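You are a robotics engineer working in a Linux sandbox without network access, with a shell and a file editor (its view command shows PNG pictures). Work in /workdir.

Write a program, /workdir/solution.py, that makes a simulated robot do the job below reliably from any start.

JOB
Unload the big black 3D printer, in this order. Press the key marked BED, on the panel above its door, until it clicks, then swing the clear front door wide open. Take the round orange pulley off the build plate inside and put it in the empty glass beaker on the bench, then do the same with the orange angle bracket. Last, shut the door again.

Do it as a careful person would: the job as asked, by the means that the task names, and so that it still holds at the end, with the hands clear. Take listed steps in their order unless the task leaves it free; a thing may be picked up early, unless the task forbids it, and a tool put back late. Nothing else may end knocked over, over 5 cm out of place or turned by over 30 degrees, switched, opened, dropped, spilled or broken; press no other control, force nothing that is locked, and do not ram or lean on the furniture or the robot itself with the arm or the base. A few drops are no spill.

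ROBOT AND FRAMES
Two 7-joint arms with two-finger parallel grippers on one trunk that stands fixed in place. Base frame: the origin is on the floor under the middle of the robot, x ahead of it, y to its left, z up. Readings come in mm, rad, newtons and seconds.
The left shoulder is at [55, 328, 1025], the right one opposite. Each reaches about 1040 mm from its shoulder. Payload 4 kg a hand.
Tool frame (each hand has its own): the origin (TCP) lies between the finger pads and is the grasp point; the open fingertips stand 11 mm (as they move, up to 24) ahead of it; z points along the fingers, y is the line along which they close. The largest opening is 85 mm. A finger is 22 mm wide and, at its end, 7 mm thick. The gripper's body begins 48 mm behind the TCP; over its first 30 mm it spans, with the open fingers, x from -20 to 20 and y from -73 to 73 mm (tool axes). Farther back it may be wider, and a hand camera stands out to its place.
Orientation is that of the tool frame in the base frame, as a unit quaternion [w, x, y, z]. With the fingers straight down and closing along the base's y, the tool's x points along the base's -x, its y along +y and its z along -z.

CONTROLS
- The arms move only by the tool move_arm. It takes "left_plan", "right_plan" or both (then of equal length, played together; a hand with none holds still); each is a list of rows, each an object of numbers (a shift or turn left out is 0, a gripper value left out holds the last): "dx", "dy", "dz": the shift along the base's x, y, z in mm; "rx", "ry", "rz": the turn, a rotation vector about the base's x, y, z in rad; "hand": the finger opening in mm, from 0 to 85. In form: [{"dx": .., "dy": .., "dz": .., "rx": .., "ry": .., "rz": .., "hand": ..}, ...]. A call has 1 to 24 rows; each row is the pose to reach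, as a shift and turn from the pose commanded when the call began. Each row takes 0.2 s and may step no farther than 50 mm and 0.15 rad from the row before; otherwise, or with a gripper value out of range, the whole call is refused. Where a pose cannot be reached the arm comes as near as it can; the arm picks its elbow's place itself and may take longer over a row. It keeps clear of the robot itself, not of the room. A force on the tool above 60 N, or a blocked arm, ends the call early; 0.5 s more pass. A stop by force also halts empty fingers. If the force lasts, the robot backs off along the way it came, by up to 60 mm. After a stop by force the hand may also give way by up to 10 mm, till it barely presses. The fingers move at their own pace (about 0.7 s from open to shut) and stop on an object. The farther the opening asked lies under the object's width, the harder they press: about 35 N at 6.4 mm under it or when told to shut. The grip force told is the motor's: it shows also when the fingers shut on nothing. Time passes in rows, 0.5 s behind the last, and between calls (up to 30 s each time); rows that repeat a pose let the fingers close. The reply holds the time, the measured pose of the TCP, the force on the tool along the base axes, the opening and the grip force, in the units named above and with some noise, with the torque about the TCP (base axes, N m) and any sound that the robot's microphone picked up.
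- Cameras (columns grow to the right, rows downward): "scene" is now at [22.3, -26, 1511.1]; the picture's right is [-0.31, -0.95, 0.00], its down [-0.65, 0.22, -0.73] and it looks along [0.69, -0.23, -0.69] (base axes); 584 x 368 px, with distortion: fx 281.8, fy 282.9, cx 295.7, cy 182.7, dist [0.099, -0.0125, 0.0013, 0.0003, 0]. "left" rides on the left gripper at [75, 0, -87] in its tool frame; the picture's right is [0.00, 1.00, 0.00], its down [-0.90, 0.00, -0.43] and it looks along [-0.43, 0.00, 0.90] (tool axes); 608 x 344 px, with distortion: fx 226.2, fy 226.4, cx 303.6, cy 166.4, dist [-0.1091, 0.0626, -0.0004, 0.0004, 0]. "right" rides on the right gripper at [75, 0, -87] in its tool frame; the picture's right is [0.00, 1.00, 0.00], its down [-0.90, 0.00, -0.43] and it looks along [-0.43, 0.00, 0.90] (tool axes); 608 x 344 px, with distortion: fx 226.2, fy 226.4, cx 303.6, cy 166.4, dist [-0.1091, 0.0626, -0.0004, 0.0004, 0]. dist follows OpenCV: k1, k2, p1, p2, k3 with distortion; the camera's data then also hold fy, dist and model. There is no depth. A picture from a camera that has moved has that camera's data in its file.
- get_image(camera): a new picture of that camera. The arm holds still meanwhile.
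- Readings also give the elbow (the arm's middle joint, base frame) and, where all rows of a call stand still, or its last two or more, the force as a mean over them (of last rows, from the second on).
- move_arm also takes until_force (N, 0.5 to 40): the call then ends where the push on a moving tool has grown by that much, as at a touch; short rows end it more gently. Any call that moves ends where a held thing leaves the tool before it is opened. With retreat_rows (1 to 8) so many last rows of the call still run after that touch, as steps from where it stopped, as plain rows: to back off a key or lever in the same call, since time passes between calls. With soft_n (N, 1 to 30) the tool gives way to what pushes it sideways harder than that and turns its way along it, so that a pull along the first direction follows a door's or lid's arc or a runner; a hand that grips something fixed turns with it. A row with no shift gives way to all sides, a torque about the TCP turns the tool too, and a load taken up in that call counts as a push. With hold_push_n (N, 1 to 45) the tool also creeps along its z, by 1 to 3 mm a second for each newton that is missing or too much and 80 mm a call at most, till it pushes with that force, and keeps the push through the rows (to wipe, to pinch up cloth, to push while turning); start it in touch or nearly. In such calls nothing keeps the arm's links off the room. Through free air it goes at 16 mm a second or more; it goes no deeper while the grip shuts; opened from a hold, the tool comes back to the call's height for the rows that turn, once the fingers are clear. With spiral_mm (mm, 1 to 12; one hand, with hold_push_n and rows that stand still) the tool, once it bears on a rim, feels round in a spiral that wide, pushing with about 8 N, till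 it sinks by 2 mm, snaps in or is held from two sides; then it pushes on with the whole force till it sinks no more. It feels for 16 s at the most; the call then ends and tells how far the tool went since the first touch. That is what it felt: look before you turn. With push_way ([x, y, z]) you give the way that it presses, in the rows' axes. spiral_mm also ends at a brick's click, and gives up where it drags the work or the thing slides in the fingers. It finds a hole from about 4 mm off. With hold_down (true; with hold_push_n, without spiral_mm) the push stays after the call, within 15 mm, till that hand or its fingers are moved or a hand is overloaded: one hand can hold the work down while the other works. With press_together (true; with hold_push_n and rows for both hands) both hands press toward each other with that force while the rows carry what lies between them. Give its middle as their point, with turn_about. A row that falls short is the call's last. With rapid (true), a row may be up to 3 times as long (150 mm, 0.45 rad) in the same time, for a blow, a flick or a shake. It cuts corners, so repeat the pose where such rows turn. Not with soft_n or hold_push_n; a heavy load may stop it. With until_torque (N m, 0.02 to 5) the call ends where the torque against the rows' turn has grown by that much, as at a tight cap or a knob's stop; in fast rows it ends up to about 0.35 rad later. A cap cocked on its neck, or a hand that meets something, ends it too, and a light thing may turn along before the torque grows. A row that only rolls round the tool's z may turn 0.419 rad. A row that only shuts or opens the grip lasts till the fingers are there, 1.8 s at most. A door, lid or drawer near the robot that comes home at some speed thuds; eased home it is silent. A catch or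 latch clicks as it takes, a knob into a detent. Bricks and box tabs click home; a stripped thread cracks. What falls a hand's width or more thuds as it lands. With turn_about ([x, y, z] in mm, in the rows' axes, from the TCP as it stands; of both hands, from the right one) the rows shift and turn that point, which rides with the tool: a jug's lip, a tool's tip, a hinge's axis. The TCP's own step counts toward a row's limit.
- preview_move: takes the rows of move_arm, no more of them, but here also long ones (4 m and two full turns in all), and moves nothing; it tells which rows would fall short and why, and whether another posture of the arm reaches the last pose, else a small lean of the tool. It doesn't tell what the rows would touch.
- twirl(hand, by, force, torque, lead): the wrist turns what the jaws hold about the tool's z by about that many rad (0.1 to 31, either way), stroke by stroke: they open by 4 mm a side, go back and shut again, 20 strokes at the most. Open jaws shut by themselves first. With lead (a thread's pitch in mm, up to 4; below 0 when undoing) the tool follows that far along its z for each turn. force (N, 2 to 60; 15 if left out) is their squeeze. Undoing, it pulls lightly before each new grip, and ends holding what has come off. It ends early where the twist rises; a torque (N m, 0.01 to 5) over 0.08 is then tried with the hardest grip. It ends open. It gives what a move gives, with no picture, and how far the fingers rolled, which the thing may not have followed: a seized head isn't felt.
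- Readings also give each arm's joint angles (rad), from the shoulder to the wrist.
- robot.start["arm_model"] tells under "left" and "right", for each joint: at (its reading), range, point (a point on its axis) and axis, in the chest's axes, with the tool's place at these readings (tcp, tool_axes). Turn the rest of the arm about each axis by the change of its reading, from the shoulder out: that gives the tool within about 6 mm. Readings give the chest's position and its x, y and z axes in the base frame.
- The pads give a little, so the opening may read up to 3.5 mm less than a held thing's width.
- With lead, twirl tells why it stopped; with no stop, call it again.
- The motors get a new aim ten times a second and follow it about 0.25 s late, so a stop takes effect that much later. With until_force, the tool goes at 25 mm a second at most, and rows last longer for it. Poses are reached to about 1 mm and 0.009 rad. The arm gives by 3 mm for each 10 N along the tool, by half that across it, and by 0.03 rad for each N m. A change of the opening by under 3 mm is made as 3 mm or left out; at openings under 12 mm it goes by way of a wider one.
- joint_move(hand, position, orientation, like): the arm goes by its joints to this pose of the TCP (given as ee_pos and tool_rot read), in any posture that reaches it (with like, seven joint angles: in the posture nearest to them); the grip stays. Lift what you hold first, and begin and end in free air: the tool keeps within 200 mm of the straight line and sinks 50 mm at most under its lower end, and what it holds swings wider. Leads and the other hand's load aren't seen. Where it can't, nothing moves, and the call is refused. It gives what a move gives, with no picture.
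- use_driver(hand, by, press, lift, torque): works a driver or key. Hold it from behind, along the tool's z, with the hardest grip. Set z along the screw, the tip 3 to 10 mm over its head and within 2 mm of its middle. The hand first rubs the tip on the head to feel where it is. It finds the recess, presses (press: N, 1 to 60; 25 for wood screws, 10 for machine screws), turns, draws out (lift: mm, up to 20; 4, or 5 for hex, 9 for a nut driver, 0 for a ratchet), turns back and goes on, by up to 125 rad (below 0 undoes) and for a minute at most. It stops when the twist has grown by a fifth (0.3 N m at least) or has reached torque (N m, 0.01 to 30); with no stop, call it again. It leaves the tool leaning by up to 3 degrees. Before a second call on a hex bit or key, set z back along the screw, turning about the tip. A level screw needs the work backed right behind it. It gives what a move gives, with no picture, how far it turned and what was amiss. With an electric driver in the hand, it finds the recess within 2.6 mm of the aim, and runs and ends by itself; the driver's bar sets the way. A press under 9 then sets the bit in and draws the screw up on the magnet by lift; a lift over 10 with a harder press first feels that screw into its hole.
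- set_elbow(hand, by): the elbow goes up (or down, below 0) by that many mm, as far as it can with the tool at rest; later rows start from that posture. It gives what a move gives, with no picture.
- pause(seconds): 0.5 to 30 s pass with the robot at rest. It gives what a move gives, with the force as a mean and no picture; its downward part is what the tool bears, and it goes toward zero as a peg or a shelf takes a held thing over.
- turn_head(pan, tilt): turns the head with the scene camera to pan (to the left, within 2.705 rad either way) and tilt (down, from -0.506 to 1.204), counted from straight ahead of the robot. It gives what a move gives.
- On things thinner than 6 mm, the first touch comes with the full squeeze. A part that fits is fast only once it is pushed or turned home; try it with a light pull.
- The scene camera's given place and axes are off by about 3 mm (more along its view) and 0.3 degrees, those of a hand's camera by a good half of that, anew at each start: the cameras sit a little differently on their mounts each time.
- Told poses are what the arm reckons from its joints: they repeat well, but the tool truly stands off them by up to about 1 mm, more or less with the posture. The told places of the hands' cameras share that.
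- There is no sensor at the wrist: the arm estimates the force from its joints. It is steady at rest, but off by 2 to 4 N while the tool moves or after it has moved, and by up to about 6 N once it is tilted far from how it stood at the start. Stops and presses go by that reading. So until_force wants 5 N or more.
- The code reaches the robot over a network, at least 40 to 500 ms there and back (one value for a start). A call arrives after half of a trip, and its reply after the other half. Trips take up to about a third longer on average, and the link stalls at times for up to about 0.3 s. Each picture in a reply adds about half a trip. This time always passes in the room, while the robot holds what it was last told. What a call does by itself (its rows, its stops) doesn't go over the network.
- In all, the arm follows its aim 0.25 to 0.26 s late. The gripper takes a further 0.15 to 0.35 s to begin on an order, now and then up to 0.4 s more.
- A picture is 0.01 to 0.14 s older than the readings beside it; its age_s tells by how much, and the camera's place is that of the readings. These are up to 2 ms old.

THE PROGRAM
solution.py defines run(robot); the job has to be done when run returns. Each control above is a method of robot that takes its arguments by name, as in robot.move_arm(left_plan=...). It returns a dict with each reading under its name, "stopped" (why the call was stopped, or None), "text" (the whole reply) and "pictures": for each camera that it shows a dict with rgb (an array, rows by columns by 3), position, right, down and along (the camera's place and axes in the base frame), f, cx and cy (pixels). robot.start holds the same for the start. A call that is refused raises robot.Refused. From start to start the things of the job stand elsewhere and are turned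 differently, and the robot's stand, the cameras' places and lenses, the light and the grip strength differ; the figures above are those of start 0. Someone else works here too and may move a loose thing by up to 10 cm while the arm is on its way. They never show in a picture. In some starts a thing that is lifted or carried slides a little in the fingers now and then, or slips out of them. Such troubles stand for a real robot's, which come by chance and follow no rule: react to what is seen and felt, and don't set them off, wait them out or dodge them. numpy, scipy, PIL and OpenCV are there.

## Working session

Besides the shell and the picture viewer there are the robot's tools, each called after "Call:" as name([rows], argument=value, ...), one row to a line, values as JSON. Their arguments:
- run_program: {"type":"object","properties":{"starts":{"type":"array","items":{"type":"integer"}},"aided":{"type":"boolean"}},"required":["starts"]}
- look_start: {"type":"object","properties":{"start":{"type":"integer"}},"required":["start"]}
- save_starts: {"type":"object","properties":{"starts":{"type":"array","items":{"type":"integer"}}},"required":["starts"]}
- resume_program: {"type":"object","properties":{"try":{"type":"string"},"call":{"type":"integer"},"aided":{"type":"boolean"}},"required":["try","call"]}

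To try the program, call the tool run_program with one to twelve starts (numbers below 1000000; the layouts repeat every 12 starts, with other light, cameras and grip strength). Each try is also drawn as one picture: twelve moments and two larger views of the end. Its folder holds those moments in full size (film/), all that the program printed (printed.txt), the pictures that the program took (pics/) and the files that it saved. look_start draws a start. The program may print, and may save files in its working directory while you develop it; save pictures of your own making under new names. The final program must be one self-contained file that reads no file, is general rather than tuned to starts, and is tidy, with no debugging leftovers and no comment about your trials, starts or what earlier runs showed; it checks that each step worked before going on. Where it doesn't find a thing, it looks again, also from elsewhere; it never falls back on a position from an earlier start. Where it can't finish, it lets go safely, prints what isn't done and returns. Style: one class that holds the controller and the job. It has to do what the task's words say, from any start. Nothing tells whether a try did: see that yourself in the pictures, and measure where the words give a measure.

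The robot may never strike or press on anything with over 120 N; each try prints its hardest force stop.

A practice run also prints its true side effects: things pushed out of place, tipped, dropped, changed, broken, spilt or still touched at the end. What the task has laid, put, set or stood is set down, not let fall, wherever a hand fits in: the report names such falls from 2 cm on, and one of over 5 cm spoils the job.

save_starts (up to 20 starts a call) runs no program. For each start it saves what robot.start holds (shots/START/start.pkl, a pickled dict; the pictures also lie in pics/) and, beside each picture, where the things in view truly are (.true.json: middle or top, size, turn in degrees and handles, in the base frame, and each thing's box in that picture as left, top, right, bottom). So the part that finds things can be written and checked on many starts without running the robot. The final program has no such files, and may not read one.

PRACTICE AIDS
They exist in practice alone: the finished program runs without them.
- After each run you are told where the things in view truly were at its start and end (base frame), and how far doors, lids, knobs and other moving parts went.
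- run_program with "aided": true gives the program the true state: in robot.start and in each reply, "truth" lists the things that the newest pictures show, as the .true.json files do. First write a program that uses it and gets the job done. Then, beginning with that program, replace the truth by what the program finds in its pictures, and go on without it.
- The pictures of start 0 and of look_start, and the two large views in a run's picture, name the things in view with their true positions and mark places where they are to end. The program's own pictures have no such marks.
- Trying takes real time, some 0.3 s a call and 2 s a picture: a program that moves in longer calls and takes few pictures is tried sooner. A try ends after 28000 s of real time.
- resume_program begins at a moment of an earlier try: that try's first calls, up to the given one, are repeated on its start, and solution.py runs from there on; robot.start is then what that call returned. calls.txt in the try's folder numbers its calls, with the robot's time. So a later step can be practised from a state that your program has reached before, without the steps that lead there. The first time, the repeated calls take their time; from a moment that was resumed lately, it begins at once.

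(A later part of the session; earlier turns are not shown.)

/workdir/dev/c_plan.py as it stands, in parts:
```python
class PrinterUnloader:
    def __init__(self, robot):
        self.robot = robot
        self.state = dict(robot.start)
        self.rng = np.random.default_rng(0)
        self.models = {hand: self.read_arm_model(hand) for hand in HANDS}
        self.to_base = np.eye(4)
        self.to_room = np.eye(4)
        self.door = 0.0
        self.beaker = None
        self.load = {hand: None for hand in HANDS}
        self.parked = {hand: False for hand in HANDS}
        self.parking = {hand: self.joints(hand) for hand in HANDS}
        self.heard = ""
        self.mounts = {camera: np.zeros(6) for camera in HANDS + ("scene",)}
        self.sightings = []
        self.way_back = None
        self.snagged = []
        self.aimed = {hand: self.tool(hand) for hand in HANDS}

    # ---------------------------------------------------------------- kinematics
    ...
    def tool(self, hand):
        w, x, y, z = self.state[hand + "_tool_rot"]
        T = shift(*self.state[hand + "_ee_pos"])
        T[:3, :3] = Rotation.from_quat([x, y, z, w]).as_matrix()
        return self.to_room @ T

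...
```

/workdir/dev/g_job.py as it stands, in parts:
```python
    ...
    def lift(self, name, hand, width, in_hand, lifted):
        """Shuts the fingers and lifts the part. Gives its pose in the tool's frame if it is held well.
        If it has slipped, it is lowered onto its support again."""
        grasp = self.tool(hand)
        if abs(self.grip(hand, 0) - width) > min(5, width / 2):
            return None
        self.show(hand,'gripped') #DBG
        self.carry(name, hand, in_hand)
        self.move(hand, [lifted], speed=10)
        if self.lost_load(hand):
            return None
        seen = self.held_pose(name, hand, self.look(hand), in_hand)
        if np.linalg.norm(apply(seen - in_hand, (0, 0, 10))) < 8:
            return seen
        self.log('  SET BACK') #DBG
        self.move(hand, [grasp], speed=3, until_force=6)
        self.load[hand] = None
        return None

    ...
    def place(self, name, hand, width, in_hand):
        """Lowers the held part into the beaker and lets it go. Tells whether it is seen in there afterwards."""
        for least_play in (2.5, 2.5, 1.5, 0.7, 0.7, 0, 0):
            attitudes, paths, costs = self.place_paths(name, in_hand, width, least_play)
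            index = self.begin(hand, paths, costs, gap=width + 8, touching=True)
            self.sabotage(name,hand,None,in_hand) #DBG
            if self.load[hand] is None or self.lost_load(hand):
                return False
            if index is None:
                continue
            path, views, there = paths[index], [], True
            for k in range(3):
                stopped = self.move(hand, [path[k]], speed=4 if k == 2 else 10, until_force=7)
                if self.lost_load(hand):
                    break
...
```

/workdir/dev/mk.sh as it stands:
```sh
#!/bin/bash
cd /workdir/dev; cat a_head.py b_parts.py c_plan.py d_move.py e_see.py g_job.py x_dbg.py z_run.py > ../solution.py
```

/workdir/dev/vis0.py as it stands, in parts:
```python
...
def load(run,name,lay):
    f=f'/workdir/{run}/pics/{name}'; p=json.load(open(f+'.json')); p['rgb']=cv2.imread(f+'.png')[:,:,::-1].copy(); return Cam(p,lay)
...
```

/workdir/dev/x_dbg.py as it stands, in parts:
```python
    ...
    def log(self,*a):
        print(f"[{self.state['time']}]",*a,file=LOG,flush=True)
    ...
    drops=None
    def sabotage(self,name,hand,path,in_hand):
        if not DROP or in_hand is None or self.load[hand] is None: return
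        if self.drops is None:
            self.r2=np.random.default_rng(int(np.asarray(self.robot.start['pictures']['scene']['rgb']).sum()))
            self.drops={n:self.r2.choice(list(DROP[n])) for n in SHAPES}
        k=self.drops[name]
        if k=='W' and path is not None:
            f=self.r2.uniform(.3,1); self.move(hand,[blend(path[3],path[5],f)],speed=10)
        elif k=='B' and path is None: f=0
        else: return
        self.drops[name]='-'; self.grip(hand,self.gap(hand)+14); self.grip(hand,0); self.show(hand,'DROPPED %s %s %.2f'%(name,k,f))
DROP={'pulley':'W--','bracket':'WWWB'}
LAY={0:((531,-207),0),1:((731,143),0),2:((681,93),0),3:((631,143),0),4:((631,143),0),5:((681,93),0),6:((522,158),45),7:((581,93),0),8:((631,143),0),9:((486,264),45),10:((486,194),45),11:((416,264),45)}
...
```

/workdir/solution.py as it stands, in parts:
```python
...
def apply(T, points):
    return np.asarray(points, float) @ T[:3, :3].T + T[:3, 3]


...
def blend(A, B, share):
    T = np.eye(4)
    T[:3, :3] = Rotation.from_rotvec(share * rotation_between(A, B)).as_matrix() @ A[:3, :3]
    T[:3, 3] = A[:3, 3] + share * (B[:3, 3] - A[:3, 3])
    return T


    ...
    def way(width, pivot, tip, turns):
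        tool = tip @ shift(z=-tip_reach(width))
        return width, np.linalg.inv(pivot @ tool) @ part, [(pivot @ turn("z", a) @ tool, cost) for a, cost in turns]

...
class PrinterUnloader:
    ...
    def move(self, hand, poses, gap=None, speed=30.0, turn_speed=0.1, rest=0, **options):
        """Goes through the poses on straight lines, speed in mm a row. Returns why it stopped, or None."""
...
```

Call:
run_program(starts=[144,145,146,147,150,151,153,154,155], aided=true)

```text
start 144: the program ran to its end; ended at 579 s after 284 calls; force stops 0; side effects: none; picture: runs/049_start144/film.png
truly, at the start (base frame, mm): printer bed key middle [529.0, -367.0, 1213.0], slid to -0.0 (shut 0.0, open 2.0); printer door middle [535.0, -395.0, 1013.0], turned to 0.0 degrees (shut 0.0, open 115.0); printed pulley middle [670.0, -350.0, 924.0], turned -90.0 degrees; lab beaker middle [633.0, -57.0, 857.0], turned 9.0 degrees; printed bracket middle [670.0, -440.0, 931.0], turned -90.0 degrees; printer heat key middle [529.0, -344.0, 1213.0], slid to -0.0 (shut 0.0, open 2.0); printer model key middle [529.0, -321.0, 1213.0], slid to -0.0 (shut 0.0, open 2.0); lamp pouch middle [556.0, 448.0, 823.0], turned -48.0 degrees; fan pouch middle [620.0, 329.0, 836.0], turned -60.0 degrees; dial pouch middle [620.0, 310.0, 822.0], turned -52.0 degrees; beeper pouch middle [616.0, 403.0, 822.0], turned -30.0 degrees; build plate middle [719.0, -394.0, 918.0], turned -90.0 degrees; light sensor pouch middle [599.0, 530.0, 822.0], turned -119.0 degrees; push switch pouch middle [662.0, 448.0, 824.0], turned -34.0 degrees; display hand middle [663.0, 82.0, 983.0], turned -90.0 degrees
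truly, at the end (base frame, mm): printer bed key middle [529.0, -367.0, 1213.0], slid to -0.0 (shut 0.0, open 2.0); printer door middle [535.0, -395.0, 1013.0], turned to -0.0 degrees (shut 0.0, open 115.0); lab beaker middle [633.0, -57.0, 857.0], turned 9.0 degrees; printed bracket middle [635.0, -59.0, 851.0], turned -173.0 degrees
truly, parts that move: printer bed key slides from 0 (shut) to 2 (open) mm: -0 at the start, -0 to 1.7 on the way, -0 at the end; printer door turns from 0 (shut) to 115 (open) degrees: 0 at the start, 0 to 110.5 on the way, -0 at the end; printer heat key slides from 0 (shut) to 2 (open) mm: -0 at the start, -0 to -0 on the way, -0 at the end; printer model key slides from 0 (shut) to 2 (open) mm: -0 at the start, -0 to -0 on the way, -0 at the end; printer lid turns from 0 (shut) to 100 (open) degrees: -0 at the start, -0 to -0 on the way, -0 at the end; printer stop key slides from 0 (shut) to 2 (open) mm: -0 at the start, -0 to -0 on the way, -0 at the end; printer start key slides from 0 (shut) to 2 (open) mm: -0 at the start, -0 to -0 on the way, -0 at the end; printer gantry slides from -80 (shut) to 120 (open) mm: 120 at the start, 120 to 120 on the way, 120 at the end

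start 145: the program ran to its end; ended at 575 s after 262 calls; force stops 0; side effects: none; picture: runs/049_start145/film.png
truly, at the start (base frame, mm): printer bed key middle [729.0, -17.0, 1213.0], slid to -0.0 (shut 0.0, open 2.0); printer door middle [735.0, -45.0, 1013.0], turned to 0.0 degrees (shut 0.0, open 115.0); printed pulley middle [870.0, 0.0, 924.0], turned -90.0 degrees; lab beaker middle [845.0, 284.0, 857.0], turned -85.0 degrees; printed bracket middle [870.0, -90.0, 931.0], turned -90.0 degrees; laminated sign middle [747.0, -560.0, 1144.0], turned -90.0 degrees; printer stop key middle [729.0, -79.0, 1213.0], slid to -0.0 (shut 0.0, open 2.0)
truly, at the end (base frame, mm): printer bed key middle [729.0, -17.0, 1213.0], slid to -0.0 (shut 0.0, open 2.0); printer door middle [552.0, 203.0, 1013.0], turned to 110.0 degrees (shut 0.0, open 115.0); printed pulley middle [824.0, -7.0, 932.0], turned -71.0 degrees; printed bracket middle [874.0, -94.0, 931.0], turned -90.0 degrees; printer model key middle [729.0, 29.0, 1213.0], slid to -0.0 (shut 0.0, open 2.0); printer heat key middle [729.0, 6.0, 1213.0], slid to -0.0 (shut 0.0, open 2.0); build plate middle [921.0, -47.0, 918.0], turned -90.0 degrees; printer start key middle [729.0, -55.0, 1213.0], slid to -0.0 (shut 0.0, open 2.0); printer stop key middle [729.0, -79.0, 1213.0], slid to -0.0 (shut 0.0, open 2.0); three-d printer middle [1000.0, -48.0, 1060.0], turned -90.0 degrees; bed carriage middle [1005.0, -46.0, 897.0], slid to -0.0 (shut 0.0, open 267.0); printer gantry middle [1054.0, -42.0, 1241.0], slid to 120.0 (shut -80.0, open 120.0); display hand middle [863.0, 432.0, 983.0], turned -90.0 degrees
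truly, parts that move: printer bed key slides from 0 (shut) to 2 (open) mm: -0 at the start, -0 to 1.5 on the way, -0 at the end; printer door turns from 0 (shut) to 115 (open) degrees: 0 at the start, 0 to 110 on the way, 110 at the end; printer stop key slides from 0 (shut) to 2 (open) mm: -0 at the start, -0 to -0 on the way, -0 at the end; printer model key slides from 0 (shut) to 2 (open) mm: -0 at the start, -0 to -0 on the way, -0 at the end; printer heat key slides from 0 (shut) to 2 (open) mm: -0 at the start, -0 to -0 on the way, -0 at the end; printer start key slides from 0 (shut) to 2 (open) mm: -0 at the start, -0 to -0 on the way, -0 at the end; printer lid turns from 0 (shut) to 100 (open) degrees: -0 at the start, -0 to -0 on the way, -0 at the end; printer gantry slides from -80 (shut) to 120 (open) mm: 120 at the start, 120 to 120 on the way, 120 at the end
Stopped, since the pulley keeps getting away. Not done: put the pulley in the beaker, put the bracket in the beaker, shut the door, draw the arms back.

start 146: the program ran to its end; ended at 427 s after 233 calls; force stops 0; side effects: old bracket on the floor; picture: runs/049_start146/film.png
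truly, at the start (base frame, mm): printer bed key middle [679.0, -67.0, 1213.0], slid to -0.0 (shut 0.0, open 2.0); printer door middle [685.0, -95.0, 1013.0], turned to 0.0 degrees (shut 0.0, open 115.0); printed pulley middle [820.0, -50.0, 924.0], turned -90.0 degrees; lab beaker middle [779.0, 232.0, 857.0], turned -92.0 degrees; printed bracket middle [820.0, -140.0, 931.0], turned -90.0 degrees; printer stop key middle [679.0, -129.0, 1213.0], slid to -0.0 (shut 0.0, open 2.0); printer start key middle [679.0, -105.0, 1213.0], slid to -0.0 (shut 0.0, open 2.0); laminated sign middle [697.0, -610.0, 1144.0], turned -90.0 degrees; printer heat key middle [679.0, -44.0, 1213.0], slid to -0.0 (shut 0.0, open 2.0); printer model key middle [679.0, -21.0, 1213.0], slid to -0.0 (shut 0.0, open 2.0)
truly, at the end (base frame, mm): printer bed key middle [679.0, -67.0, 1213.0], slid to -0.0 (shut 0.0, open 2.0); printer door middle [503.0, 155.0, 1013.0], turned to 110.5 degrees (shut 0.0, open 115.0); printed pulley middle [777.0, 236.0, 836.0], turned -76.0 degrees; lab beaker middle [779.0, 232.0, 857.0], turned -92.0 degrees; display hand lead middle [720.0, 290.0, 805.0]; display hand middle [813.0, 382.0, 983.0], turned -90.0 degrees; tied lead hank middle [905.0, 285.0, 824.0], turned -30.0 degrees; black usb cable middle [697.0, 365.0, 679.0]; light string reel middle [842.0, 522.0, 831.0], turned -90.0 degrees; printer model key middle [679.0, -21.0, 1213.0], slid to -0.0 (shut 0.0, open 2.0); printer heat key middle [679.0, -44.0, 1213.0], slid to -0.0 (shut 0.0, open 2.0); dial pouch middle [770.0, 610.0, 822.0], turned -52.0 degrees; fan pouch middle [770.0, 629.0, 836.0], turned -60.0 degrees; tied lead hank middle [1007.0, 375.0, 824.0], turned -90.0 degrees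; build plate middle [869.0, -94.0, 918.0], turned -90.0 degrees; printer start key middle [679.0, -105.0, 1213.0], slid to -0.0 (shut 0.0, open 2.0)
truly, parts that move: printer bed key slides from 0 (shut) to 2 (open) mm: -0 at the start, -0 to 1.7 on the way, -0 at the end; printer door turns from 0 (shut) to 115 (open) degrees: 0 at the start, 0 to 110.5 on the way, 110.5 at the end; printer stop key slides from 0 (shut) to 2 (open) mm: -0 at the start, -0 to -0 on the way, -0 at the end; printer start key slides from 0 (shut) to 2 (open) mm: -0 at the start, -0 to -0 on the way, -0 at the end; printer heat key slides from 0 (shut) to 2 (open) mm: -0 at the start, -0 to -0 on the way, -0 at the end; printer model key slides from 0 (shut) to 2 (open) mm: -0 at the start, -0 to -0 on the way, -0 at the end; printer lid turns from 0 (shut) to 100 (open) degrees: -0 at the start, -0 to -0 on the way, -0 at the end; printer gantry slides from -80 (shut) to 120 (open) mm: 120 at the start, 120 to 120 on the way, 120 at the end
Stopped, since the bracket is not to be seen. Not done: put the bracket in the beaker, shut the door, draw the arms back.

start 147: the program ran to its end; ended at 611 s after 344 calls; force stops 0; side effects: none; picture: runs/049_start147/film.png
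truly, at the start (base frame, mm): printer bed key middle [629.0, -17.0, 1213.0], slid to -0.0 (shut 0.0, open 2.0); printer door middle [635.0, -45.0, 1013.0], turned to 0.0 degrees (shut 0.0, open 115.0); printed pulley middle [770.0, 0.0, 924.0], turned -90.0 degrees; lab beaker middle [752.0, 300.0, 857.0], turned -171.0 degrees; printed bracket middle [770.0, -90.0, 931.0], turned -90.0 degrees; laminated sign middle [647.0, -560.0, 1144.0], turned -90.0 degrees; printer stop key middle [629.0, -79.0, 1213.0], slid to -0.0 (shut 0.0, open 2.0); printer start key middle [629.0, -55.0, 1213.0], slid to -0.0 (shut 0.0, open 2.0); card linkage middle [673.0, -529.0, 1271.0], turned -90.0 degrees; printer model key middle [629.0, 29.0, 1213.0], slid to -0.0 (shut 0.0, open 2.0); printer heat key middle [629.0, 6.0, 1213.0], slid to -0.0 (shut 0.0, open 2.0); display hand lead middle [670.0, 340.0, 805.0]
truly, at the end (base frame, mm): printer bed key middle [629.0, -17.0, 1213.0], slid to -0.0 (shut 0.0, open 2.0); printer door middle [635.0, -45.0, 1013.0], turned to -0.0 degrees (shut 0.0, open 115.0); lab beaker middle [751.0, 300.0, 857.0], turned -171.0 degrees; printed bracket middle [750.0, 300.0, 877.0], turned -171.0 degrees
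truly, parts that move: printer bed key slides from 0 (shut) to 2 (open) mm: -0 at the start, -0 to 1.6 on the way, -0 at the end; printer door turns from 0 (shut) to 115 (open) degrees: 0 at the start, 0 to 110.3 on the way, -0 at the end; printer stop key slides from 0 (shut) to 2 (open) mm: -0 at the start, -0 to -0 on the way, -0 at the end; printer start key slides from 0 (shut) to 2 (open) mm: -0 at the start, -0 to -0 on the way, -0 at the end; printer model key slides from 0 (shut) to 2 (open) mm: -0 at the start, -0 to -0 on the way, -0 at the end; printer heat key slides from 0 (shut) to 2 (open) mm: -0 at the start, -0 to -0 on the way, -0 at the end; printer lid turns from 0 (shut) to 100 (open) degrees: -0 at the start, -0 to -0 on the way, -0 at the end; printer gantry slides from -80 (shut) to 120 (open) mm: 120 at the start, 120 to 120 on the way, 120 at the end

start 150: the program ran to its end; ended at 483 s after 253 calls; force stops 0; side effects: old bracket on the floor; picture: runs/049_start150/film.png
truly, at the start (base frame, mm): printer bed key middle [633.0, 44.0, 1213.0], slid to -0.0 (shut 0.0, open 2.0); printer door middle [658.0, 28.0, 1013.0], turned to 0.0 degrees (shut 0.0, open 115.0); printed pulley middle [721.0, 156.0, 924.0], turned -45.0 degrees; lab beaker middle [497.0, 333.0, 857.0], turned 34.0 degrees; printed bracket middle [785.0, 92.0, 931.0], turned -45.0 degrees; display hand middle [411.0, 456.0, 983.0], turned -45.0 degrees; display hand light button middle [457.0, 417.0, 827.0], slid to -0.0 (shut 0.0, open 2.0); display hand lead middle [410.0, 326.0, 805.0]; printer model key middle [601.0, 76.0, 1213.0], slid to -0.0 (shut 0.0, open 2.0); tied lead hank middle [544.0, 453.0, 824.0], turned 15.0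 degrees; printer heat key middle [617.0, 60.0, 1213.0], slid to -0.0 (shut 0.0, open 2.0); light string reel middle [332.0, 576.0, 831.0], turned -45.0 degrees; dial pouch middle [219.0, 586.0, 822.0], turned -7.0 degrees; fan pouch middle [206.0, 600.0, 836.0], turned -15.0 degrees; printer start key middle [660.0, 17.0, 1213.0], slid to -0.0 (shut 0.0, open 2.0); tied lead hank middle [553.0, 588.0, 824.0], turned -45.0 degrees
truly, at the end (base frame, mm): printer door middle [353.0, 75.0, 1013.0], turned to 110.0 degrees (shut 0.0, open 115.0); printed pulley middle [491.0, 334.0, 824.0], turned -71.0 degrees; lab beaker middle [497.0, 334.0, 857.0], turned 34.0 degrees; display hand middle [411.0, 456.0, 983.0], turned -45.0 degrees; display hand lead middle [410.0, 326.0, 805.0]; display hand light button middle [457.0, 417.0, 827.0], slid to -0.0 (shut 0.0, open 2.0); tied lead hank middle [544.0, 453.0, 824.0], turned 15.0 degrees; lamp pouch middle [76.0, 639.0, 823.0], turned -3.0 degrees; build plate middle [787.0, 159.0, 918.0], turned -45.0 degrees; light sensor pouch middle [49.0, 728.0, 822.0], turned -74.0 degrees; light string reel middle [332.0, 576.0, 831.0], turned -45.0 degrees; black usb cable middle [341.0, 362.0, 679.0]; three-d printer middle [847.0, 213.0, 1060.0], turned -45.0 degrees
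truly, parts that move: printer bed key slides from 0 (shut) to 2 (open) mm: -0 at the start, -0 to 1.7 on the way, -0 at the end; printer door turns from 0 (shut) to 115 (open) degrees: 0 at the start, 0 to 110 on the way, 110 at the end; display hand light button slides from 0 (shut) to 2 (open) mm: -0 at the start, -0 to -0 on the way, -0 at the end; printer model key slides from 0 (shut) to 2 (open) mm: -0 at the start, -0 to -0 on the way, -0 at the end; printer heat key slides from 0 (shut) to 2 (open) mm: -0 at the start, -0 to -0 on the way, -0 at the end; printer start key slides from 0 (shut) to 2 (open) mm: -0 at the start, -0 to -0 on the way, -0 at the end; printer stop key slides from 0 (shut) to 2 (open) mm: -0 at the start, -0 to -0 on the way, -0 at the end; printer lid turns from 0 (shut) to 100 (open) degrees: -0 at the start, -0 to -0 on the way, -0 at the end
Stopped, since the bracket is not to be seen. Not done: put the bracket in the beaker, shut the door, draw the arms back.

start 151: the program ran to its end; ended at 823 s after 418 calls; force stops 0; side effects: none; picture: runs/049_start151/film.png
truly, at the start (base frame, mm): printer bed key middle [579.0, -67.0, 1213.0], slid to -0.0 (shut 0.0, open 2.0); printer door middle [585.0, -95.0, 1013.0], turned to 0.0 degrees (shut 0.0, open 115.0); printed pulley middle [720.0, -50.0, 924.0], turned -90.0 degrees; lab beaker middle [674.0, 233.0, 857.0], turned 82.0 degrees; printed bracket middle [720.0, -140.0, 931.0], turned -90.0 degrees; printer stop key middle [579.0, -129.0, 1213.0], slid to -0.0 (shut 0.0, open 2.0); printer start key middle [579.0, -105.0, 1213.0], slid to -0.0 (shut 0.0, open 2.0); laminated sign middle [597.0, -610.0, 1144.0], turned -90.0 degrees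; printer heat key middle [579.0, -44.0, 1213.0], slid to -0.0 (shut 0.0, open 2.0); printer model key middle [579.0, -21.0, 1213.0], slid to -0.0 (shut 0.0, open 2.0); display hand middle [713.0, 382.0, 983.0], turned -90.0 degrees; display hand lead middle [620.0, 290.0, 805.0]
truly, at the end (base frame, mm): printer bed key middle [579.0, -67.0, 1213.0], slid to -0.0 (shut 0.0, open 2.0); printer door middle [585.0, -95.0, 1013.0], turned to -0.0 degrees (shut 0.0, open 115.0); lab beaker middle [672.0, 234.0, 857.0], turned 82.0 degrees; printed bracket middle [672.0, 235.0, 851.0], turned 174.0 degrees
truly, parts that move: printer bed key slides from 0 (shut) to 2 (open) mm: -0 at the start, -0 to 1.8 on the way, -0 at the end; printer door turns from 0 (shut) to 115 (open) degrees: 0 at the start, 0 to 110.6 on the way, -0 at the end; printer stop key slides from 0 (shut) to 2 (open) mm: -0 at the start, -0 to -0 on the way, -0 at the end; printer start key slides from 0 (shut) to 2 (open) mm: -0 at the start, -0 to -0 on the way, -0 at the end; printer heat key slides from 0 (shut) to 2 (open) mm: -0 at the start, -0 to -0 on the way, -0 at the end; printer model key slides from 0 (shut) to 2 (open) mm: -0 at the start, -0 to -0 on the way, -0 at the end; printer lid turns from 0 (shut) to 100 (open) degrees: -0 at the start, -0 to -0 on the way, -0 at the end; printer gantry slides from -80 (shut) to 120 (open) mm: 120 at the start, 120 to 120 on the way, 120 at the end

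start 153: the program ran to its end; ended at 546 s after 271 calls; force stops 0; side effects: none; picture: runs/049_start153/film.png
truly, at the start (base frame, mm): printer bed key middle [598.0, 150.0, 1213.0], slid to -0.0 (shut 0.0, open 2.0); printer door middle [623.0, 134.0, 1013.0], turned to 0.0 degrees (shut 0.0, open 115.0); printed pulley middle [686.0, 262.0, 924.0], turned -45.0 degrees; lab beaker middle [465.0, 457.0, 857.0], turned -39.0 degrees; printed bracket middle [750.0, 198.0, 931.0], turned -45.0 degrees; printer model key middle [566.0, 182.0, 1213.0], slid to -0.0 (shut 0.0, open 2.0); printer heat key middle [582.0, 166.0, 1213.0], slid to -0.0 (shut 0.0, open 2.0); display hand middle [375.0, 562.0, 983.0], turned -45.0 degrees; display hand lead middle [375.0, 432.0, 805.0]; printer start key middle [625.0, 123.0, 1213.0], slid to -0.0 (shut 0.0, open 2.0); printer stop key middle [642.0, 106.0, 1213.0], slid to -0.0 (shut 0.0, open 2.0); tied lead hank middle [509.0, 559.0, 824.0], turned 15.0 degrees; build plate middle [751.0, 265.0, 918.0], turned -45.0 degrees
truly, at the end (base frame, mm): printer bed key middle [598.0, 150.0, 1213.0], slid to -0.0 (shut 0.0, open 2.0); printer door middle [623.0, 134.0, 1013.0], turned to -0.0 degrees (shut 0.0, open 115.0); printed pulley middle [465.0, 450.0, 824.0], turned -12.0 degrees; lab beaker middle [463.0, 459.0, 857.0], turned -37.0 degrees; printed bracket middle [462.0, 458.0, 851.0], turned -66.0 degrees; fan pouch middle [171.0, 706.0, 836.0], turned -15.0 degrees; lamp pouch middle [41.0, 745.0, 823.0], turned -3.0 degrees; beeper pouch middle [116.0, 756.0, 822.0], turned 15.0 degrees; dial pouch middle [184.0, 693.0, 822.0], turned -7.0 degrees; push switch pouch middle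 [116.0, 820.0, 824.0], turned 11.0 degrees; light sensor pouch middle [14.0, 834.0, 822.0], turned -74.0 degrees; timer pouch middle [233.0, 819.0, 836.0], turned -3.0 degrees; light string reel middle [297.0, 682.0, 831.0], turned -45.0 degrees; display hand middle [375.0, 562.0, 983.0], turned -45.0 degrees; servo pouch middle [225.0, 833.0, 822.0], turned -15.0 degrees; motor pack box middle [134.0, 978.0, 880.0], turned -6.0 degrees
truly, parts that move: printer bed key slides from 0 (shut) to 2 (open) mm: -0 at the start, -0 to 1.5 on the way, -0 at the end; printer door turns from 0 (shut) to 115 (open) degrees: 0 at the start, 0 to 110.1 on the way, -0 at the end; printer model key slides from 0 (shut) to 2 (open) mm: -0 at the start, -0 to -0 on the way, -0 at the end; printer heat key slides from 0 (shut) to 2 (open) mm: -0 at the start, -0 to -0 on the way, -0 at the end; printer start key slides from 0 (shut) to 2 (open) mm: -0 at the start, -0 to -0 on the way, -0 at the end; printer stop key slides from 0 (shut) to 2 (open) mm: -0 at the start, -0 to -0 on the way, -0 at the end; printer lid turns from 0 (shut) to 100 (open) degrees: -0 at the start, -0 to -0 on the way, -0 at the end; printer gantry slides from -80 (shut) to 120 (open) mm: 120 at the start, 120 to 120 on the way, 120 at the end

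start 154: the program ran to its end; ended at 527 s after 257 calls; force stops 0; side effects: old bracket on the floor; picture: runs/049_start154/film.png
truly, at the start (base frame, mm): printer bed key middle [598.0, 79.0, 1213.0], slid to -0.0 (shut 0.0, open 2.0); printer door middle [623.0, 64.0, 1013.0], turned to 0.0 degrees (shut 0.0, open 115.0); printed pulley middle [686.0, 191.0, 924.0], turned -45.0 degrees; lab beaker middle [463.0, 375.0, 857.0], turned 81.0 degrees; printed bracket middle [750.0, 127.0, 931.0], turned -45.0 degrees; display hand middle [375.0, 492.0, 983.0], turned -45.0 degrees; printer model key middle [566.0, 112.0, 1213.0], slid to -0.0 (shut 0.0, open 2.0); display hand lead middle [375.0, 361.0, 805.0]; printer heat key middle [582.0, 95.0, 1213.0], slid to -0.0 (shut 0.0, open 2.0); tied lead hank middle [509.0, 488.0, 824.0], turned 15.0 degrees; printer start key middle [625.0, 52.0, 1213.0], slid to -0.0 (shut 0.0, open 2.0); printer stop key middle [642.0, 35.0, 1213.0], slid to -0.0 (shut 0.0, open 2.0); light string reel middle [297.0, 611.0, 831.0], turned -45.0 degrees; tied lead hank middle [518.0, 624.0, 824.0], turned -45.0 degrees
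truly, at the end (base frame, mm): printer bed key middle [598.0, 79.0, 1213.0], slid to -0.0 (shut 0.0, open 2.0); printer door middle [317.0, 111.0, 1013.0], turned to 110.2 degrees (shut 0.0, open 115.0); printed pulley middle [457.0, 372.0, 824.0], turned 171.0 degrees; lab beaker middle [463.0, 375.0, 857.0], turned 81.0 degrees; printed bracket middle [859.0, -75.0, 17.0], turned -138.0 degrees; printer model key middle [566.0, 112.0, 1213.0], slid to -0.0 (shut 0.0, open 2.0); display hand middle [375.0, 492.0, 983.0], turned -45.0 degrees; printer heat key middle [582.0, 95.0, 1213.0], slid to -0.0 (shut 0.0, open 2.0); display hand lead middle [375.0, 361.0, 805.0]; printer start key middle [625.0, 52.0, 1213.0], slid to -0.0 (shut 0.0, open 2.0); tied lead hank middle [509.0, 488.0, 824.0], turned 15.0 degrees; printer stop key middle [642.0, 35.0, 1213.0], slid to -0.0 (shut 0.0, open 2.0); build plate middle [751.0, 194.0, 918.0], turned -45.0 degrees; light string reel middle [297.0, 611.0, 831.0], turned -45.0 degrees; black usb cable middle [305.0, 398.0, 679.0]; three-d printer middle [811.0, 249.0, 1060.0], turned -45.0 degrees
truly, parts that move: printer bed key slides from 0 (shut) to 2 (open) mm: -0 at the start, -0 to 1.9 on the way, -0 at the end; printer door turns from 0 (shut) to 115 (open) degrees: 0 at the start, 0 to 110.2 on the way, 110.2 at the end; printer model key slides from 0 (shut) to 2 (open) mm: -0 at the start, -0 to -0 on the way, -0 at the end; printer heat key slides from 0 (shut) to 2 (open) mm: -0 at the start, -0 to -0 on the way, -0 at the end; printer start key slides from 0 (shut) to 2 (open) mm: -0 at the start, -0 to -0 on the way, -0 at the end; printer stop key slides from 0 (shut) to 2 (open) mm: -0 at the start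, -0 to -0 on the way, -0 at the end; printer lid turns from 0 (shut) to 100 (open) degrees: -0 at the start, -0 to -0 on the way, -0 at the end; printer gantry slides from -80 (shut) to 120 (open) mm: 120 at the start, 120 to 120 on the way, 120 at the end
Stopped, since the bracket is not to be seen. Not done: put the bracket in the beaker, shut the door, draw the arms back.

start 155: the program ran to its end; ended at 591 s after 313 calls; force stops 0; side effects: none; picture: runs/049_start155/film.png
truly, at the start (base frame, mm): printer bed key middle [527.0, 150.0, 1213.0], slid to -0.0 (shut 0.0, open 2.0); printer door middle [552.0, 134.0, 1013.0], turned to 0.0 degrees (shut 0.0, open 115.0); printed pulley middle [615.0, 262.0, 924.0], turned -45.0 degrees; lab beaker middle [400.0, 445.0, 857.0], turned 62.0 degrees; printed bracket middle [679.0, 198.0, 931.0], turned -45.0 degrees; display hand middle [305.0, 562.0, 983.0], turned -45.0 degrees; printer model key middle [495.0, 182.0, 1213.0], slid to -0.0 (shut 0.0, open 2.0); display hand lead middle [304.0, 432.0, 805.0]; printer heat key middle [511.0, 166.0, 1213.0], slid to -0.0 (shut 0.0, open 2.0); tied lead hank middle [438.0, 559.0, 824.0], turned 15.0 degrees; printer start key middle [554.0, 123.0, 1213.0], slid to -0.0 (shut 0.0, open 2.0); light string reel middle [226.0, 682.0, 831.0], turned -45.0 degrees; printer stop key middle [571.0, 106.0, 1213.0], slid to -0.0 (shut 0.0, open 2.0); tied lead hank middle [447.0, 694.0, 824.0], turned -45.0 degrees; build plate middle [681.0, 265.0, 918.0], turned -45.0 degrees; three-d printer middle [741.0, 319.0, 1060.0], turned -45.0 degrees
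truly, at the end (base frame, mm): printer bed key middle [527.0, 150.0, 1213.0], slid to -0.0 (shut 0.0, open 2.0); printer door middle [552.0, 134.0, 1013.0], turned to 0.0 degrees (shut 0.0, open 115.0); printed pulley middle [402.0, 453.0, 824.0], turned -30.0 degrees; lab beaker middle [400.0, 445.0, 857.0], turned 62.0 degrees; printed bracket middle [398.0, 445.0, 851.0], turned -81.0 degrees; display hand middle [305.0, 562.0, 983.0], turned -45.0 degrees; light string reel middle [226.0, 682.0, 831.0], turned -45.0 degrees; push switch pouch middle [46.0, 820.0, 824.0], turned 11.0 degrees; motor pack box middle [63.0, 978.0, 880.0], turned -6.0 degrees; tied lead hank middle [324.0, 808.0, 829.0], turned -15.0 degrees; small speaker middle [253.0, 927.0, 843.0], turned -39.0 degrees
truly, parts that move: printer bed key slides from 0 (shut) to 2 (open) mm: -0 at the start, -0 to 2 on the way, -0 at the end; printer door turns from 0 (shut) to 115 (open) degrees: 0 at the start, 0 to 110.2 on the way, 0 at the end; printer model key slides from 0 (shut) to 2 (open) mm: -0 at the start, -0 to -0 on the way, -0 at the end; printer heat key slides from 0 (shut) to 2 (open) mm: -0 at the start, -0 to -0 on the way, -0 at the end; printer start key slides from 0 (shut) to 2 (open) mm: -0 at the start, -0 to -0 on the way, -0 at the end; printer stop key slides from 0 (shut) to 2 (open) mm: -0 at the start, -0 to -0 on the way, -0 at the end; printer lid turns from 0 (shut) to 100 (open) degrees: -0 at the start, -0 to -0 on the way, -0 at the end; printer gantry slides from -80 (shut) to 120 (open) mm: 120 at the start, 120 to 120 on the way, 120 at the end
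```

```bash
cd /workdir/dev; cat > drops.sh <<'E'
#!/bin/bash
for d in /workdir/runs/$1_*; do echo "== $(basename $d)"; sed -n '/DROPPED/,$p' $d/log.txt | grep -E 'DROPPED|parts|closer|STOP|NOT HELD|SET BACK|approach . 0\.[0-7]|approach.*stopped|gripped|truth|in beaker|in hand 0\.[0-7]' | sed -E 's/np\.float64//g; s/array//g; s/ +/ /g; s/\.([0-9])[0-9]+e/e/g; s/ F\[[^]]*\]//; s/ gf.*//; s/parts (\w+) (\([^)]*\)) \[[^]]*\]/parts \1 \2/; s/closer (.) \[[^]]*\]/closer \1/' | cut -c1-150 | head -${2:-9}; done
E
chmod +x drops.sh; ./drops.sh 049 9
```

```text
== 049_start144
[388.1] DROPPED bracket W 0.35 right P[ 90.7 -210.3 987.2] gap 0.0
[401.4] parts bracket (170, -188, 914.0) 0.98 (([ 122.26, -235.25, 914. ]), ([0., 0., 1.]), 'err [ 3. -0.4 0.5] tilt 0/0')
[423.6] gripped right P[ 100.4 -210.1 954.7] gap 5.2
[479.7] truth {'d pulley': ([109.0, 153.0, 824.0], 0), 'b beaker': ([99.0, 151.0, 857.0], 0), ' bracket': ([101.0, 149.0, 851.0], 0)}
== 049_start145
[222.1] DROPPED pulley W 0.57 left P[ 90.2 -135.3 969.9] gap 0.0
[233.4] parts pulley (170, -188, 914.0) 0.96 (([ 97.31, -137.99, 914. ]), ([0., 0., 1.]), 'err [ 3.4 0.8 -7. ] tilt 20/0')
[273.5] gripped left P[ 88.1 -137. 947.2] gap 47.6
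[276.3] SET BACK
[279.3] NOT HELD left P[ 87.5 -138. 948. ] gap 47.6
[289.7] parts pulley (170, -188, 914.0) 0.96 (([ 101.12, -138.2 , 914. ]), ([0., 0., 1.]), 'err [ 4.2 1.6 -7. ] tilt 20/0')
[321.3] approach 2 0.88 [-4.52 1.17] 0.0 stopped in row 5 (left hand): the force on the tool changed by as much as was asked; the commanded pose now l
[330.6] parts pulley (170, -188, 914.0) 0.96 (([ 88.78, -137.05, 914. ]), ([0., 0., 1.]), 'err [ 3.8 1.8 -7. ] tilt 19/0')
[370.7] gripped left P[ 73.8 -139.8 945.9] gap 47.6
== 049_start146
[351.5] DROPPED bracket B 0.00 left P[ 36.5 179.1 992.3] gap 0.0
[372.8] parts bracket (170, -188, 914.0) 0.0 
[379.3] parts bracket (190, -188, 914.0) 0.0 
[384.5] parts bracket (40, -188, 862.0) 0.0 
[397.1] parts bracket (130, 150, 810.0) 0.0 
[404.3] parts bracket (110, 260, 810.0) 0.0 
[419.4] in beaker? [np.int64(833), np.int64(1148)] 0.9649232989064398
== 049_start147
[354.0] DROPPED bracket B 0.00 left P[ 42.5 167.1 992.3] gap 0.0
[374.3] parts bracket (170, -188, 914.0) 0.49 (([ 67.41, 268.39, 825. ]), ([1., 0., 0.]), 'err [26. 55.8 -2. ] tilt 0/90')
[381.2] parts bracket (190, -188, 914.0) 0.0 
[385.9] parts bracket (40, -188, 862.0) 0.75 (([ 73.41, 233.42, 827.48]), ([ 0. , 0.57, -0.82]), 'err [ 18.6 35.9 -13.9] tilt 0/145')
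[401.2] closer 2 1.0 (([ 59.18, 206.84, 810. ]), ([0., 0., 1.]), 'err [ 1.3 -0.1 0.5] tilt 0/0')
[430.2] gripped left P[ 47.1 240.4 843.8] gap 5.2
[464.0] truth {'d pulley': ([107.0, 156.0, 838.0], 123), 'b beaker': ([118.0, 157.0, 857.0], 0), ' bracket': ([117.0, 157.0, 877.0], 12)}
== 049_start150
[239.0] DROPPED pulley W 0.67 right P[ 83.7 -133.8 969.5] gap 0.0
[250.0] parts pulley (170, -188, 914.0) 0.98 (([ 16.59, -125.09, 862. ]), ([0., 0., 1.]), 'err [ 1.6 3.3 -0. ] tilt 180/0')
[284.0] gripped right P[ 6.4 -129.2 884.1] gap 43.3
[327.3] truth {'d pulley': ([103.0, 145.0, 824.0], 0), 'b beaker': ([107.0, 140.0, 857.0], 0), ' bracket': ([139.0, -234.0, 931.0], 0)}
[345.8] parts bracket (170, -188, 914.0) 0.97 (([ 140.69, -234.4 , 914. ]), ([0., 0., 1.]), 'err [1.3 0.1 0.5] tilt 0/0')
[367.3] gripped right P[ 114.6 -211.1 951.7] gap 4.7
[400.2] DROPPED bracket B 0.00 right P[ 49.5 152.4 996.2] gap 0.0
[420.5] parts bracket (170, -188, 914.0) 0.0 
[429.4] parts bracket (190, -188, 914.0) 0.0 
== 049_start151
[217.8] DROPPED pulley W 0.42 left P[ 98.5 -143.1 970.9] gap 0.0
[229.2] parts pulley (170, -188, 914.0) 0.95 (([ 112.16, -140.79, 914. ]), ([0., 0., 1.]), 'err [ 3.4 1.2 -6. ] tilt 18/0')
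[269.4] gripped left P[ 97.9 -143.3 937.2] gap 46.5
[272.4] SET BACK
[275.7] NOT HELD left P[ 98. -142.1 937.1] gap 46.5
[288.0] parts pulley (170, -188, 914.0) 0.97 (([ 111.65, -140.02, 914. ]), ([0., 0., 1.]), 'err [ 2.9 1. -6. ] tilt 17/0')
[328.7] gripped left P[ 98.3 -143. 937.7] gap 46.5
[331.5] SET BACK
[335.1] NOT HELD left P[ 98.2 -142.9 937.8] gap 46.5
== 049_start153
[224.2] DROPPED pulley W 0.55 left P[ 89.6 -126. 969.9] gap 0.0
[236.4] parts pulley (170, -188, 914.0) 0.99 (([ 18.09, -120.3 , 862. ]), ([0., 0., 1.]), 'err [ 3.1 2.5 -0. ] tilt 180/0')
[270.4] gripped left P[ 13.3 -124.5 886.8] gap 42.4
[317.9] truth {'d pulley': ([115.0, 143.0, 824.0], 0), 'b beaker': ([120.0, 151.0, 857.0], 0), ' bracket': ([137.0, -234.0, 931.0], 0)}
[337.9] parts bracket (170, -188, 914.0) 0.99 (([ 140.4 , -233.92, 914. ]), ([0., 0., 1.]), 'err [3.4 0.2 0.5] tilt 0/0')
[359.9] gripped left P[ 113.2 -211.5 952.5] gap 4.9
[369.3] DROPPED bracket W 0.52 left P[ 76.9 -211.5 984.3] gap 0.0
[381.7] parts bracket (170, -188, 914.0) 0.99 (([ 115.31, -234.19, 914. ]), ([0., 0., 1.]), 'err [ 2.4 -0.1 0.5] tilt 0/0')
[405.3] gripped left P[ 103.7 -203.4 952.5] gap 5.1
== 049_start154
[278.7] DROPPED pulley W 0.96 left P[ 77.5 -118.4 968.3] gap 0.0
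[293.2] parts pulley (170, -188, 914.0) 0.95 (([ 17.36, -81.86, 862. ]), ([0., 0., 1.]), 'err [ 1. 2.1 -0. ] tilt 180/0')
[330.3] gripped left P[ 13.1 -87.3 886.3] gap 43.2
[379.6] truth {'d pulley': ([104.0, 147.0, 824.0], 180), 'b beaker': ([111.0, 145.0, 857.0], 0), ' bracket': ([139.0, -233.0, 931.0], 0)}
[397.6] parts bracket (170, -188, 914.0) 0.98 (([ 140.19, -233.32, 914. ]), ([0., 0., 1.]), 'err [ 1.3 -0.3 0.5] tilt 0/0')
[420.1] gripped left P[ 114.6 -210.6 954.6] gap 4.7
[453.9] DROPPED bracket B 0.00 left P[ 60.8 152.9 994.2] gap 0.0
[474.3] parts bracket (170, -188, 914.0) 0.0 
[483.6] parts bracket (190, -188, 914.0) 0.0 
== 049_start155
[323.1] DROPPED bracket B 0.00 left P[ 43.8 -211.6 983.1] gap 0.0
[327.0] HOP STOPPED left P[ 33.8 -211. 984.2] gap 0.0
[332.4] parts bracket (170, -188, 914.0) 0.55 (([ 54.21, -186.11, 862. ]), ([0., 0., 1.]), 'err [10.9 3.8 0.5] tilt 0/0')
[347.0] parts bracket (190, -188, 914.0) 0.0 
[352.4] parts bracket (40, -188, 862.0) 0.99 (([ 45.18, -188.93, 862. ]), ([0., 0., 1.]), 'err [1.9 1. 0.5] tilt 0/0')
[371.8] gripped left P[ 16.5 -166.9 895.4] gap 4.8
[374.5] SET BACK
[376.4] NOT HELD left P[ 16.3 -167.2 895.5] gap 4.8
[387.1] parts bracket (170, -188, 914.0) 0.84 (([ 45.31, -183.95, 862. ]), ([0., 0., 1.]), 'err [2. 4.6 0.5] tilt 0/0')
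```

```bash
cd /workdir/runs; for s in 145 151 155; do echo == $s; sed -n '/DROPPED/,$p' 049_start$s/log.txt | grep -E 'in hand|gripped|felt|stopped|truth' | sed -E 's/ +/ /g; s/ F\[[^]]*\]//; s/ gf.*//' | cut -c1-130 | head -15; done; cd 049_start145; python3 - <<'E'
import pickle,cv2,numpy as np
S=[]
with open('snaps.pkl','rb') as f:
    while True:
        try: S.append(pickle.load(f))
        except EOFError: break
L=[i for i,d in enumerate(S) if 'lift' in d['tag']]
ims=[cv2.imdecode(S[i]['p']['rgb'],1)[100:300,150:454,::-1] for i in (L[1]-3,L[1]-1,L[1],L[2]-1,L[2],L[-1]-1)]
cv2.imwrite('/workdir/pics/a.png',cv2.resize(np.vstack([np.hstack(ims[:3]),np.hstack(ims[3:])]),None,fx=1.3,fy=1.3))
E
```

```text
== 145
[270.6] felt 8.0 left P[ 87.9 -140.8 946.4] gap 49.3
[273.5] gripped left P[ 88.1 -137. 947.2] gap 47.6
[276.3] in hand 0.98 [ 7.15 1.11 -6.59] [-3.9 3.6 -5.7] 47.6 err [-1.9 -0.6 3. ] tilt 19/8
[321.3] approach 2 0.88 [-4.52 1.17] 0.0 stopped in row 5 (left hand): the force on the tool changed by as much as was asked; the 
[367.8] felt 8.4 left P[ 75.3 -140.9 944.7] gap 49.0
[370.7] gripped left P[ 73.8 -139.8 945.9] gap 47.6
[373.5] in hand 0.98 [ 8.43 1.05 -8.18] [-2.6 10.1 -4.8] 47.6 err [-2.7 -1.1 3.7] tilt 21/11
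[425.6] felt 8.1 left P[ 74.1 -144.2 945.4] gap 49.0
[428.4] gripped left P[ 73.9 -140.1 946.7] gap 47.3
[431.3] in hand 0.98 [ 7.59 0.92 -8.02] [-3.3 8.5 -5.8] 47.3 err [-2.7 -0.8 3.7] tilt 21/11
[480.5] felt 8.4 left P[ 74.1 -144.7 945.7] gap 49.6
[483.4] gripped left P[ 73.4 -143.2 946.7] gap 47.3
[486.2] in hand 0.98 [ 7.4 1.11 -8.96] [-2.6 8.3 -4.5] 47.3 err [-2.3 -0.5 3.6] tilt 22/10
[566.7] approach 2 0.88 [ 2.46 -0.67] 0.0 stopped in row 4 (left hand): the force on the tool changed by as much as was asked; the
== 151
[266.6] felt -2.7 left P[ 98.2 -144.3 936.9] gap 48.7
[269.4] gripped left P[ 97.9 -143.3 937.2] gap 46.5
[272.4] in hand 0.99 [ 8.86 -0.49 -5.83] [-0.3 -5. -1.4] 46.5 err [-2.4 -0.3 3.9] tilt 18/6
[325.5] felt -2.9 left P[ 98.1 -143.3 936.7] gap 48.7
[328.7] gripped left P[ 98.3 -143. 937.7] gap 46.5
[331.5] in hand 0.99 [ 7.16 0.21 -6. ] [-0.3 -3.9 -1.2] 46.5 err [-2.2 -0.8 3.5] tilt 18/4
[383.2] felt -3.0 left P[ 98.7 -144. 936.6] gap 48.7
[386.3] gripped left P[ 97.5 -143.3 937.7] gap 45.9
[389.9] in hand 0.99 [ 7.02 0.6 -4.86] [-0.8 -4.7 -1.2] 45.9 err [-2. -1.3 2.8] tilt 18/5
[439.4] felt -3.0 left P[ 97.2 -145.5 936.6] gap 49.6
[442.0] gripped left P[ 97.9 -145.3 937.6] gap 45.3
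[444.9] in hand 1.0 [ 7.23 0.36 -4.77] [-0.2 -5.7 -0.4] 45.3 err [-3. -0.9 3.4] tilt 17/6
[497.8] felt -2.7 left P[ 96.9 -146.1 935.7] gap 49.6
[500.6] gripped left P[ 96.6 -145.8 936.3] gap 45.0
[503.4] in hand 0.99 [ 6.32 -0.88 -3.49] [ 0.5 -5.6 0.2] 45.0 err [-1.7 -0.8 2. ] tilt 17/5
== 155
[327.0] HOP STOPPED left P[ 33.8 -211. 984.2] gap 0.0
[371.8] gripped left P[ 16.5 -166.9 895.4] gap 4.8
[374.5] in hand 0.99 [ 4.5 -1.62 -8.21] [4.3 0.1 1.2] 4.8 err [-1.4 1.2 9.3] tilt 0/4
[421.8] gripped left P[ 15.2 -167.4 895.2] gap 5.1
[424.4] in hand 0.98 [ 3.95 -1.27 -3.74] [ 0.1 1.4 -0.4] 5.1 err [-0.2 1.3 4.8] tilt 1/1
[459.5] in hand 0.95 [-8.37 -0.37 8.07] [ 1.2 -15.2 1. ] 4.8 err [0.8 0.9 2.9] tilt 24/26
[473.7] in hand 0.98 [-2.82 0.21 4.09] [-1.7 -5.4 -0.8] 4.8 err [ 2.8 0.3 -1.6] tilt 43/49
[483.3] in hand 0.98 [-0.32 -0.18 0.12] [-0.2 0.3 0.1] 4.8 err [ 2.8 1. -1.9] tilt 43/48
[488.0] in hand 0.93 [-1.72 0.61 -0.34] [ 0.7 6.5 -1. ] 4.8 err [ 1. 2.3 -2.2] tilt 43/43
[501.1] truth {'d pulley': ([122.0, 142.0, 824.0], 0), 'b beaker': ([115.0, 138.0, 857.0], 0), ' bracket': ([114.0, 140.0, 851.0],
[572.6] home left P[ -27.7 -361.7 1065.1] gap 8.0
```

View /workdir/pics/a.png

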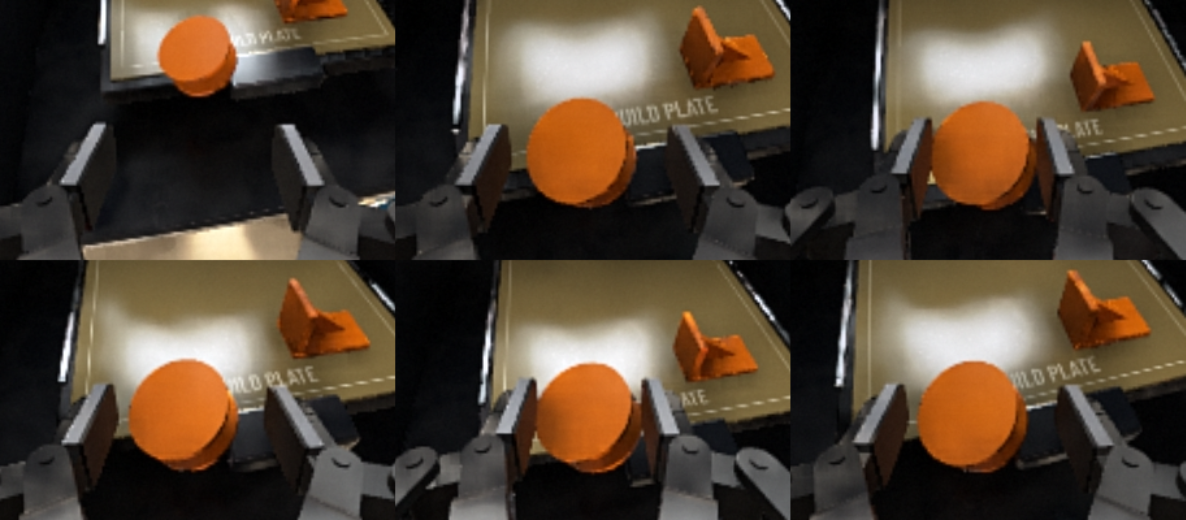

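```bash
cd /workdir/dev; python3 - <<'E'
s=open('g_job.py').read()
old='''        if np.linalg.norm(apply(seen - in_hand, (0, 0, 10))) < 8:
            return seen
'''
new='''        sunk = apply(self.tool(hand) @ (in_hand - seen), (0, 0, 10))[2]
        self.log('  sunk %.1f'%sunk) #DBG
        if sunk < 8 or name in self.set_back:
            return seen
        self.set_back.add(name)
'''
assert old in s
s=s.replace(old,new).replace("        If it has slipped, it is lowered onto its support again.","        The first time that it has sunk in the fingers, it is lowered onto its support again.")
s=s.replace("            self.sabotage(name,hand,None,in_hand) #DBG\n","            self.sabotage(name,hand,None,in_hand,None if index is None else paths[index]) #DBG\n")
open('g_job.py','w').write(s)
s=open('c_plan.py').read()
s=s.replace("        self.snagged = []\n","        self.snagged = []\n        self.set_back = set()\n")
open('c_plan.py','w').write(s)
s=open('x_dbg.py').read()
s=s.replace("def sabotage(self,name,hand,path,in_hand):","def sabotage(self,name,hand,path,in_hand,way=None):")
s=s.replace("        elif k=='B' and path is None: f=0\n","        elif k in 'BI' and way is not None:\n            f=self.r2.uniform(.3,.7) if k=='B' else 1; self.move(hand,[blend(way[0],way[1],f)],speed=10)\n")
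s=s.replace("DROP={'pulley':'W--','bracket':'WWWB'}","DROP={'pulley':'WWIB--','bracket':'WWWWIB'}").replace("f=self.r2.uniform(.3,1)","f=self.r2.uniform(.55,1)")
open('x_dbg.py','w').write(s)
E
./mk.sh; python3 -m py_compile ../solution.py
```

```text
(no output)
```

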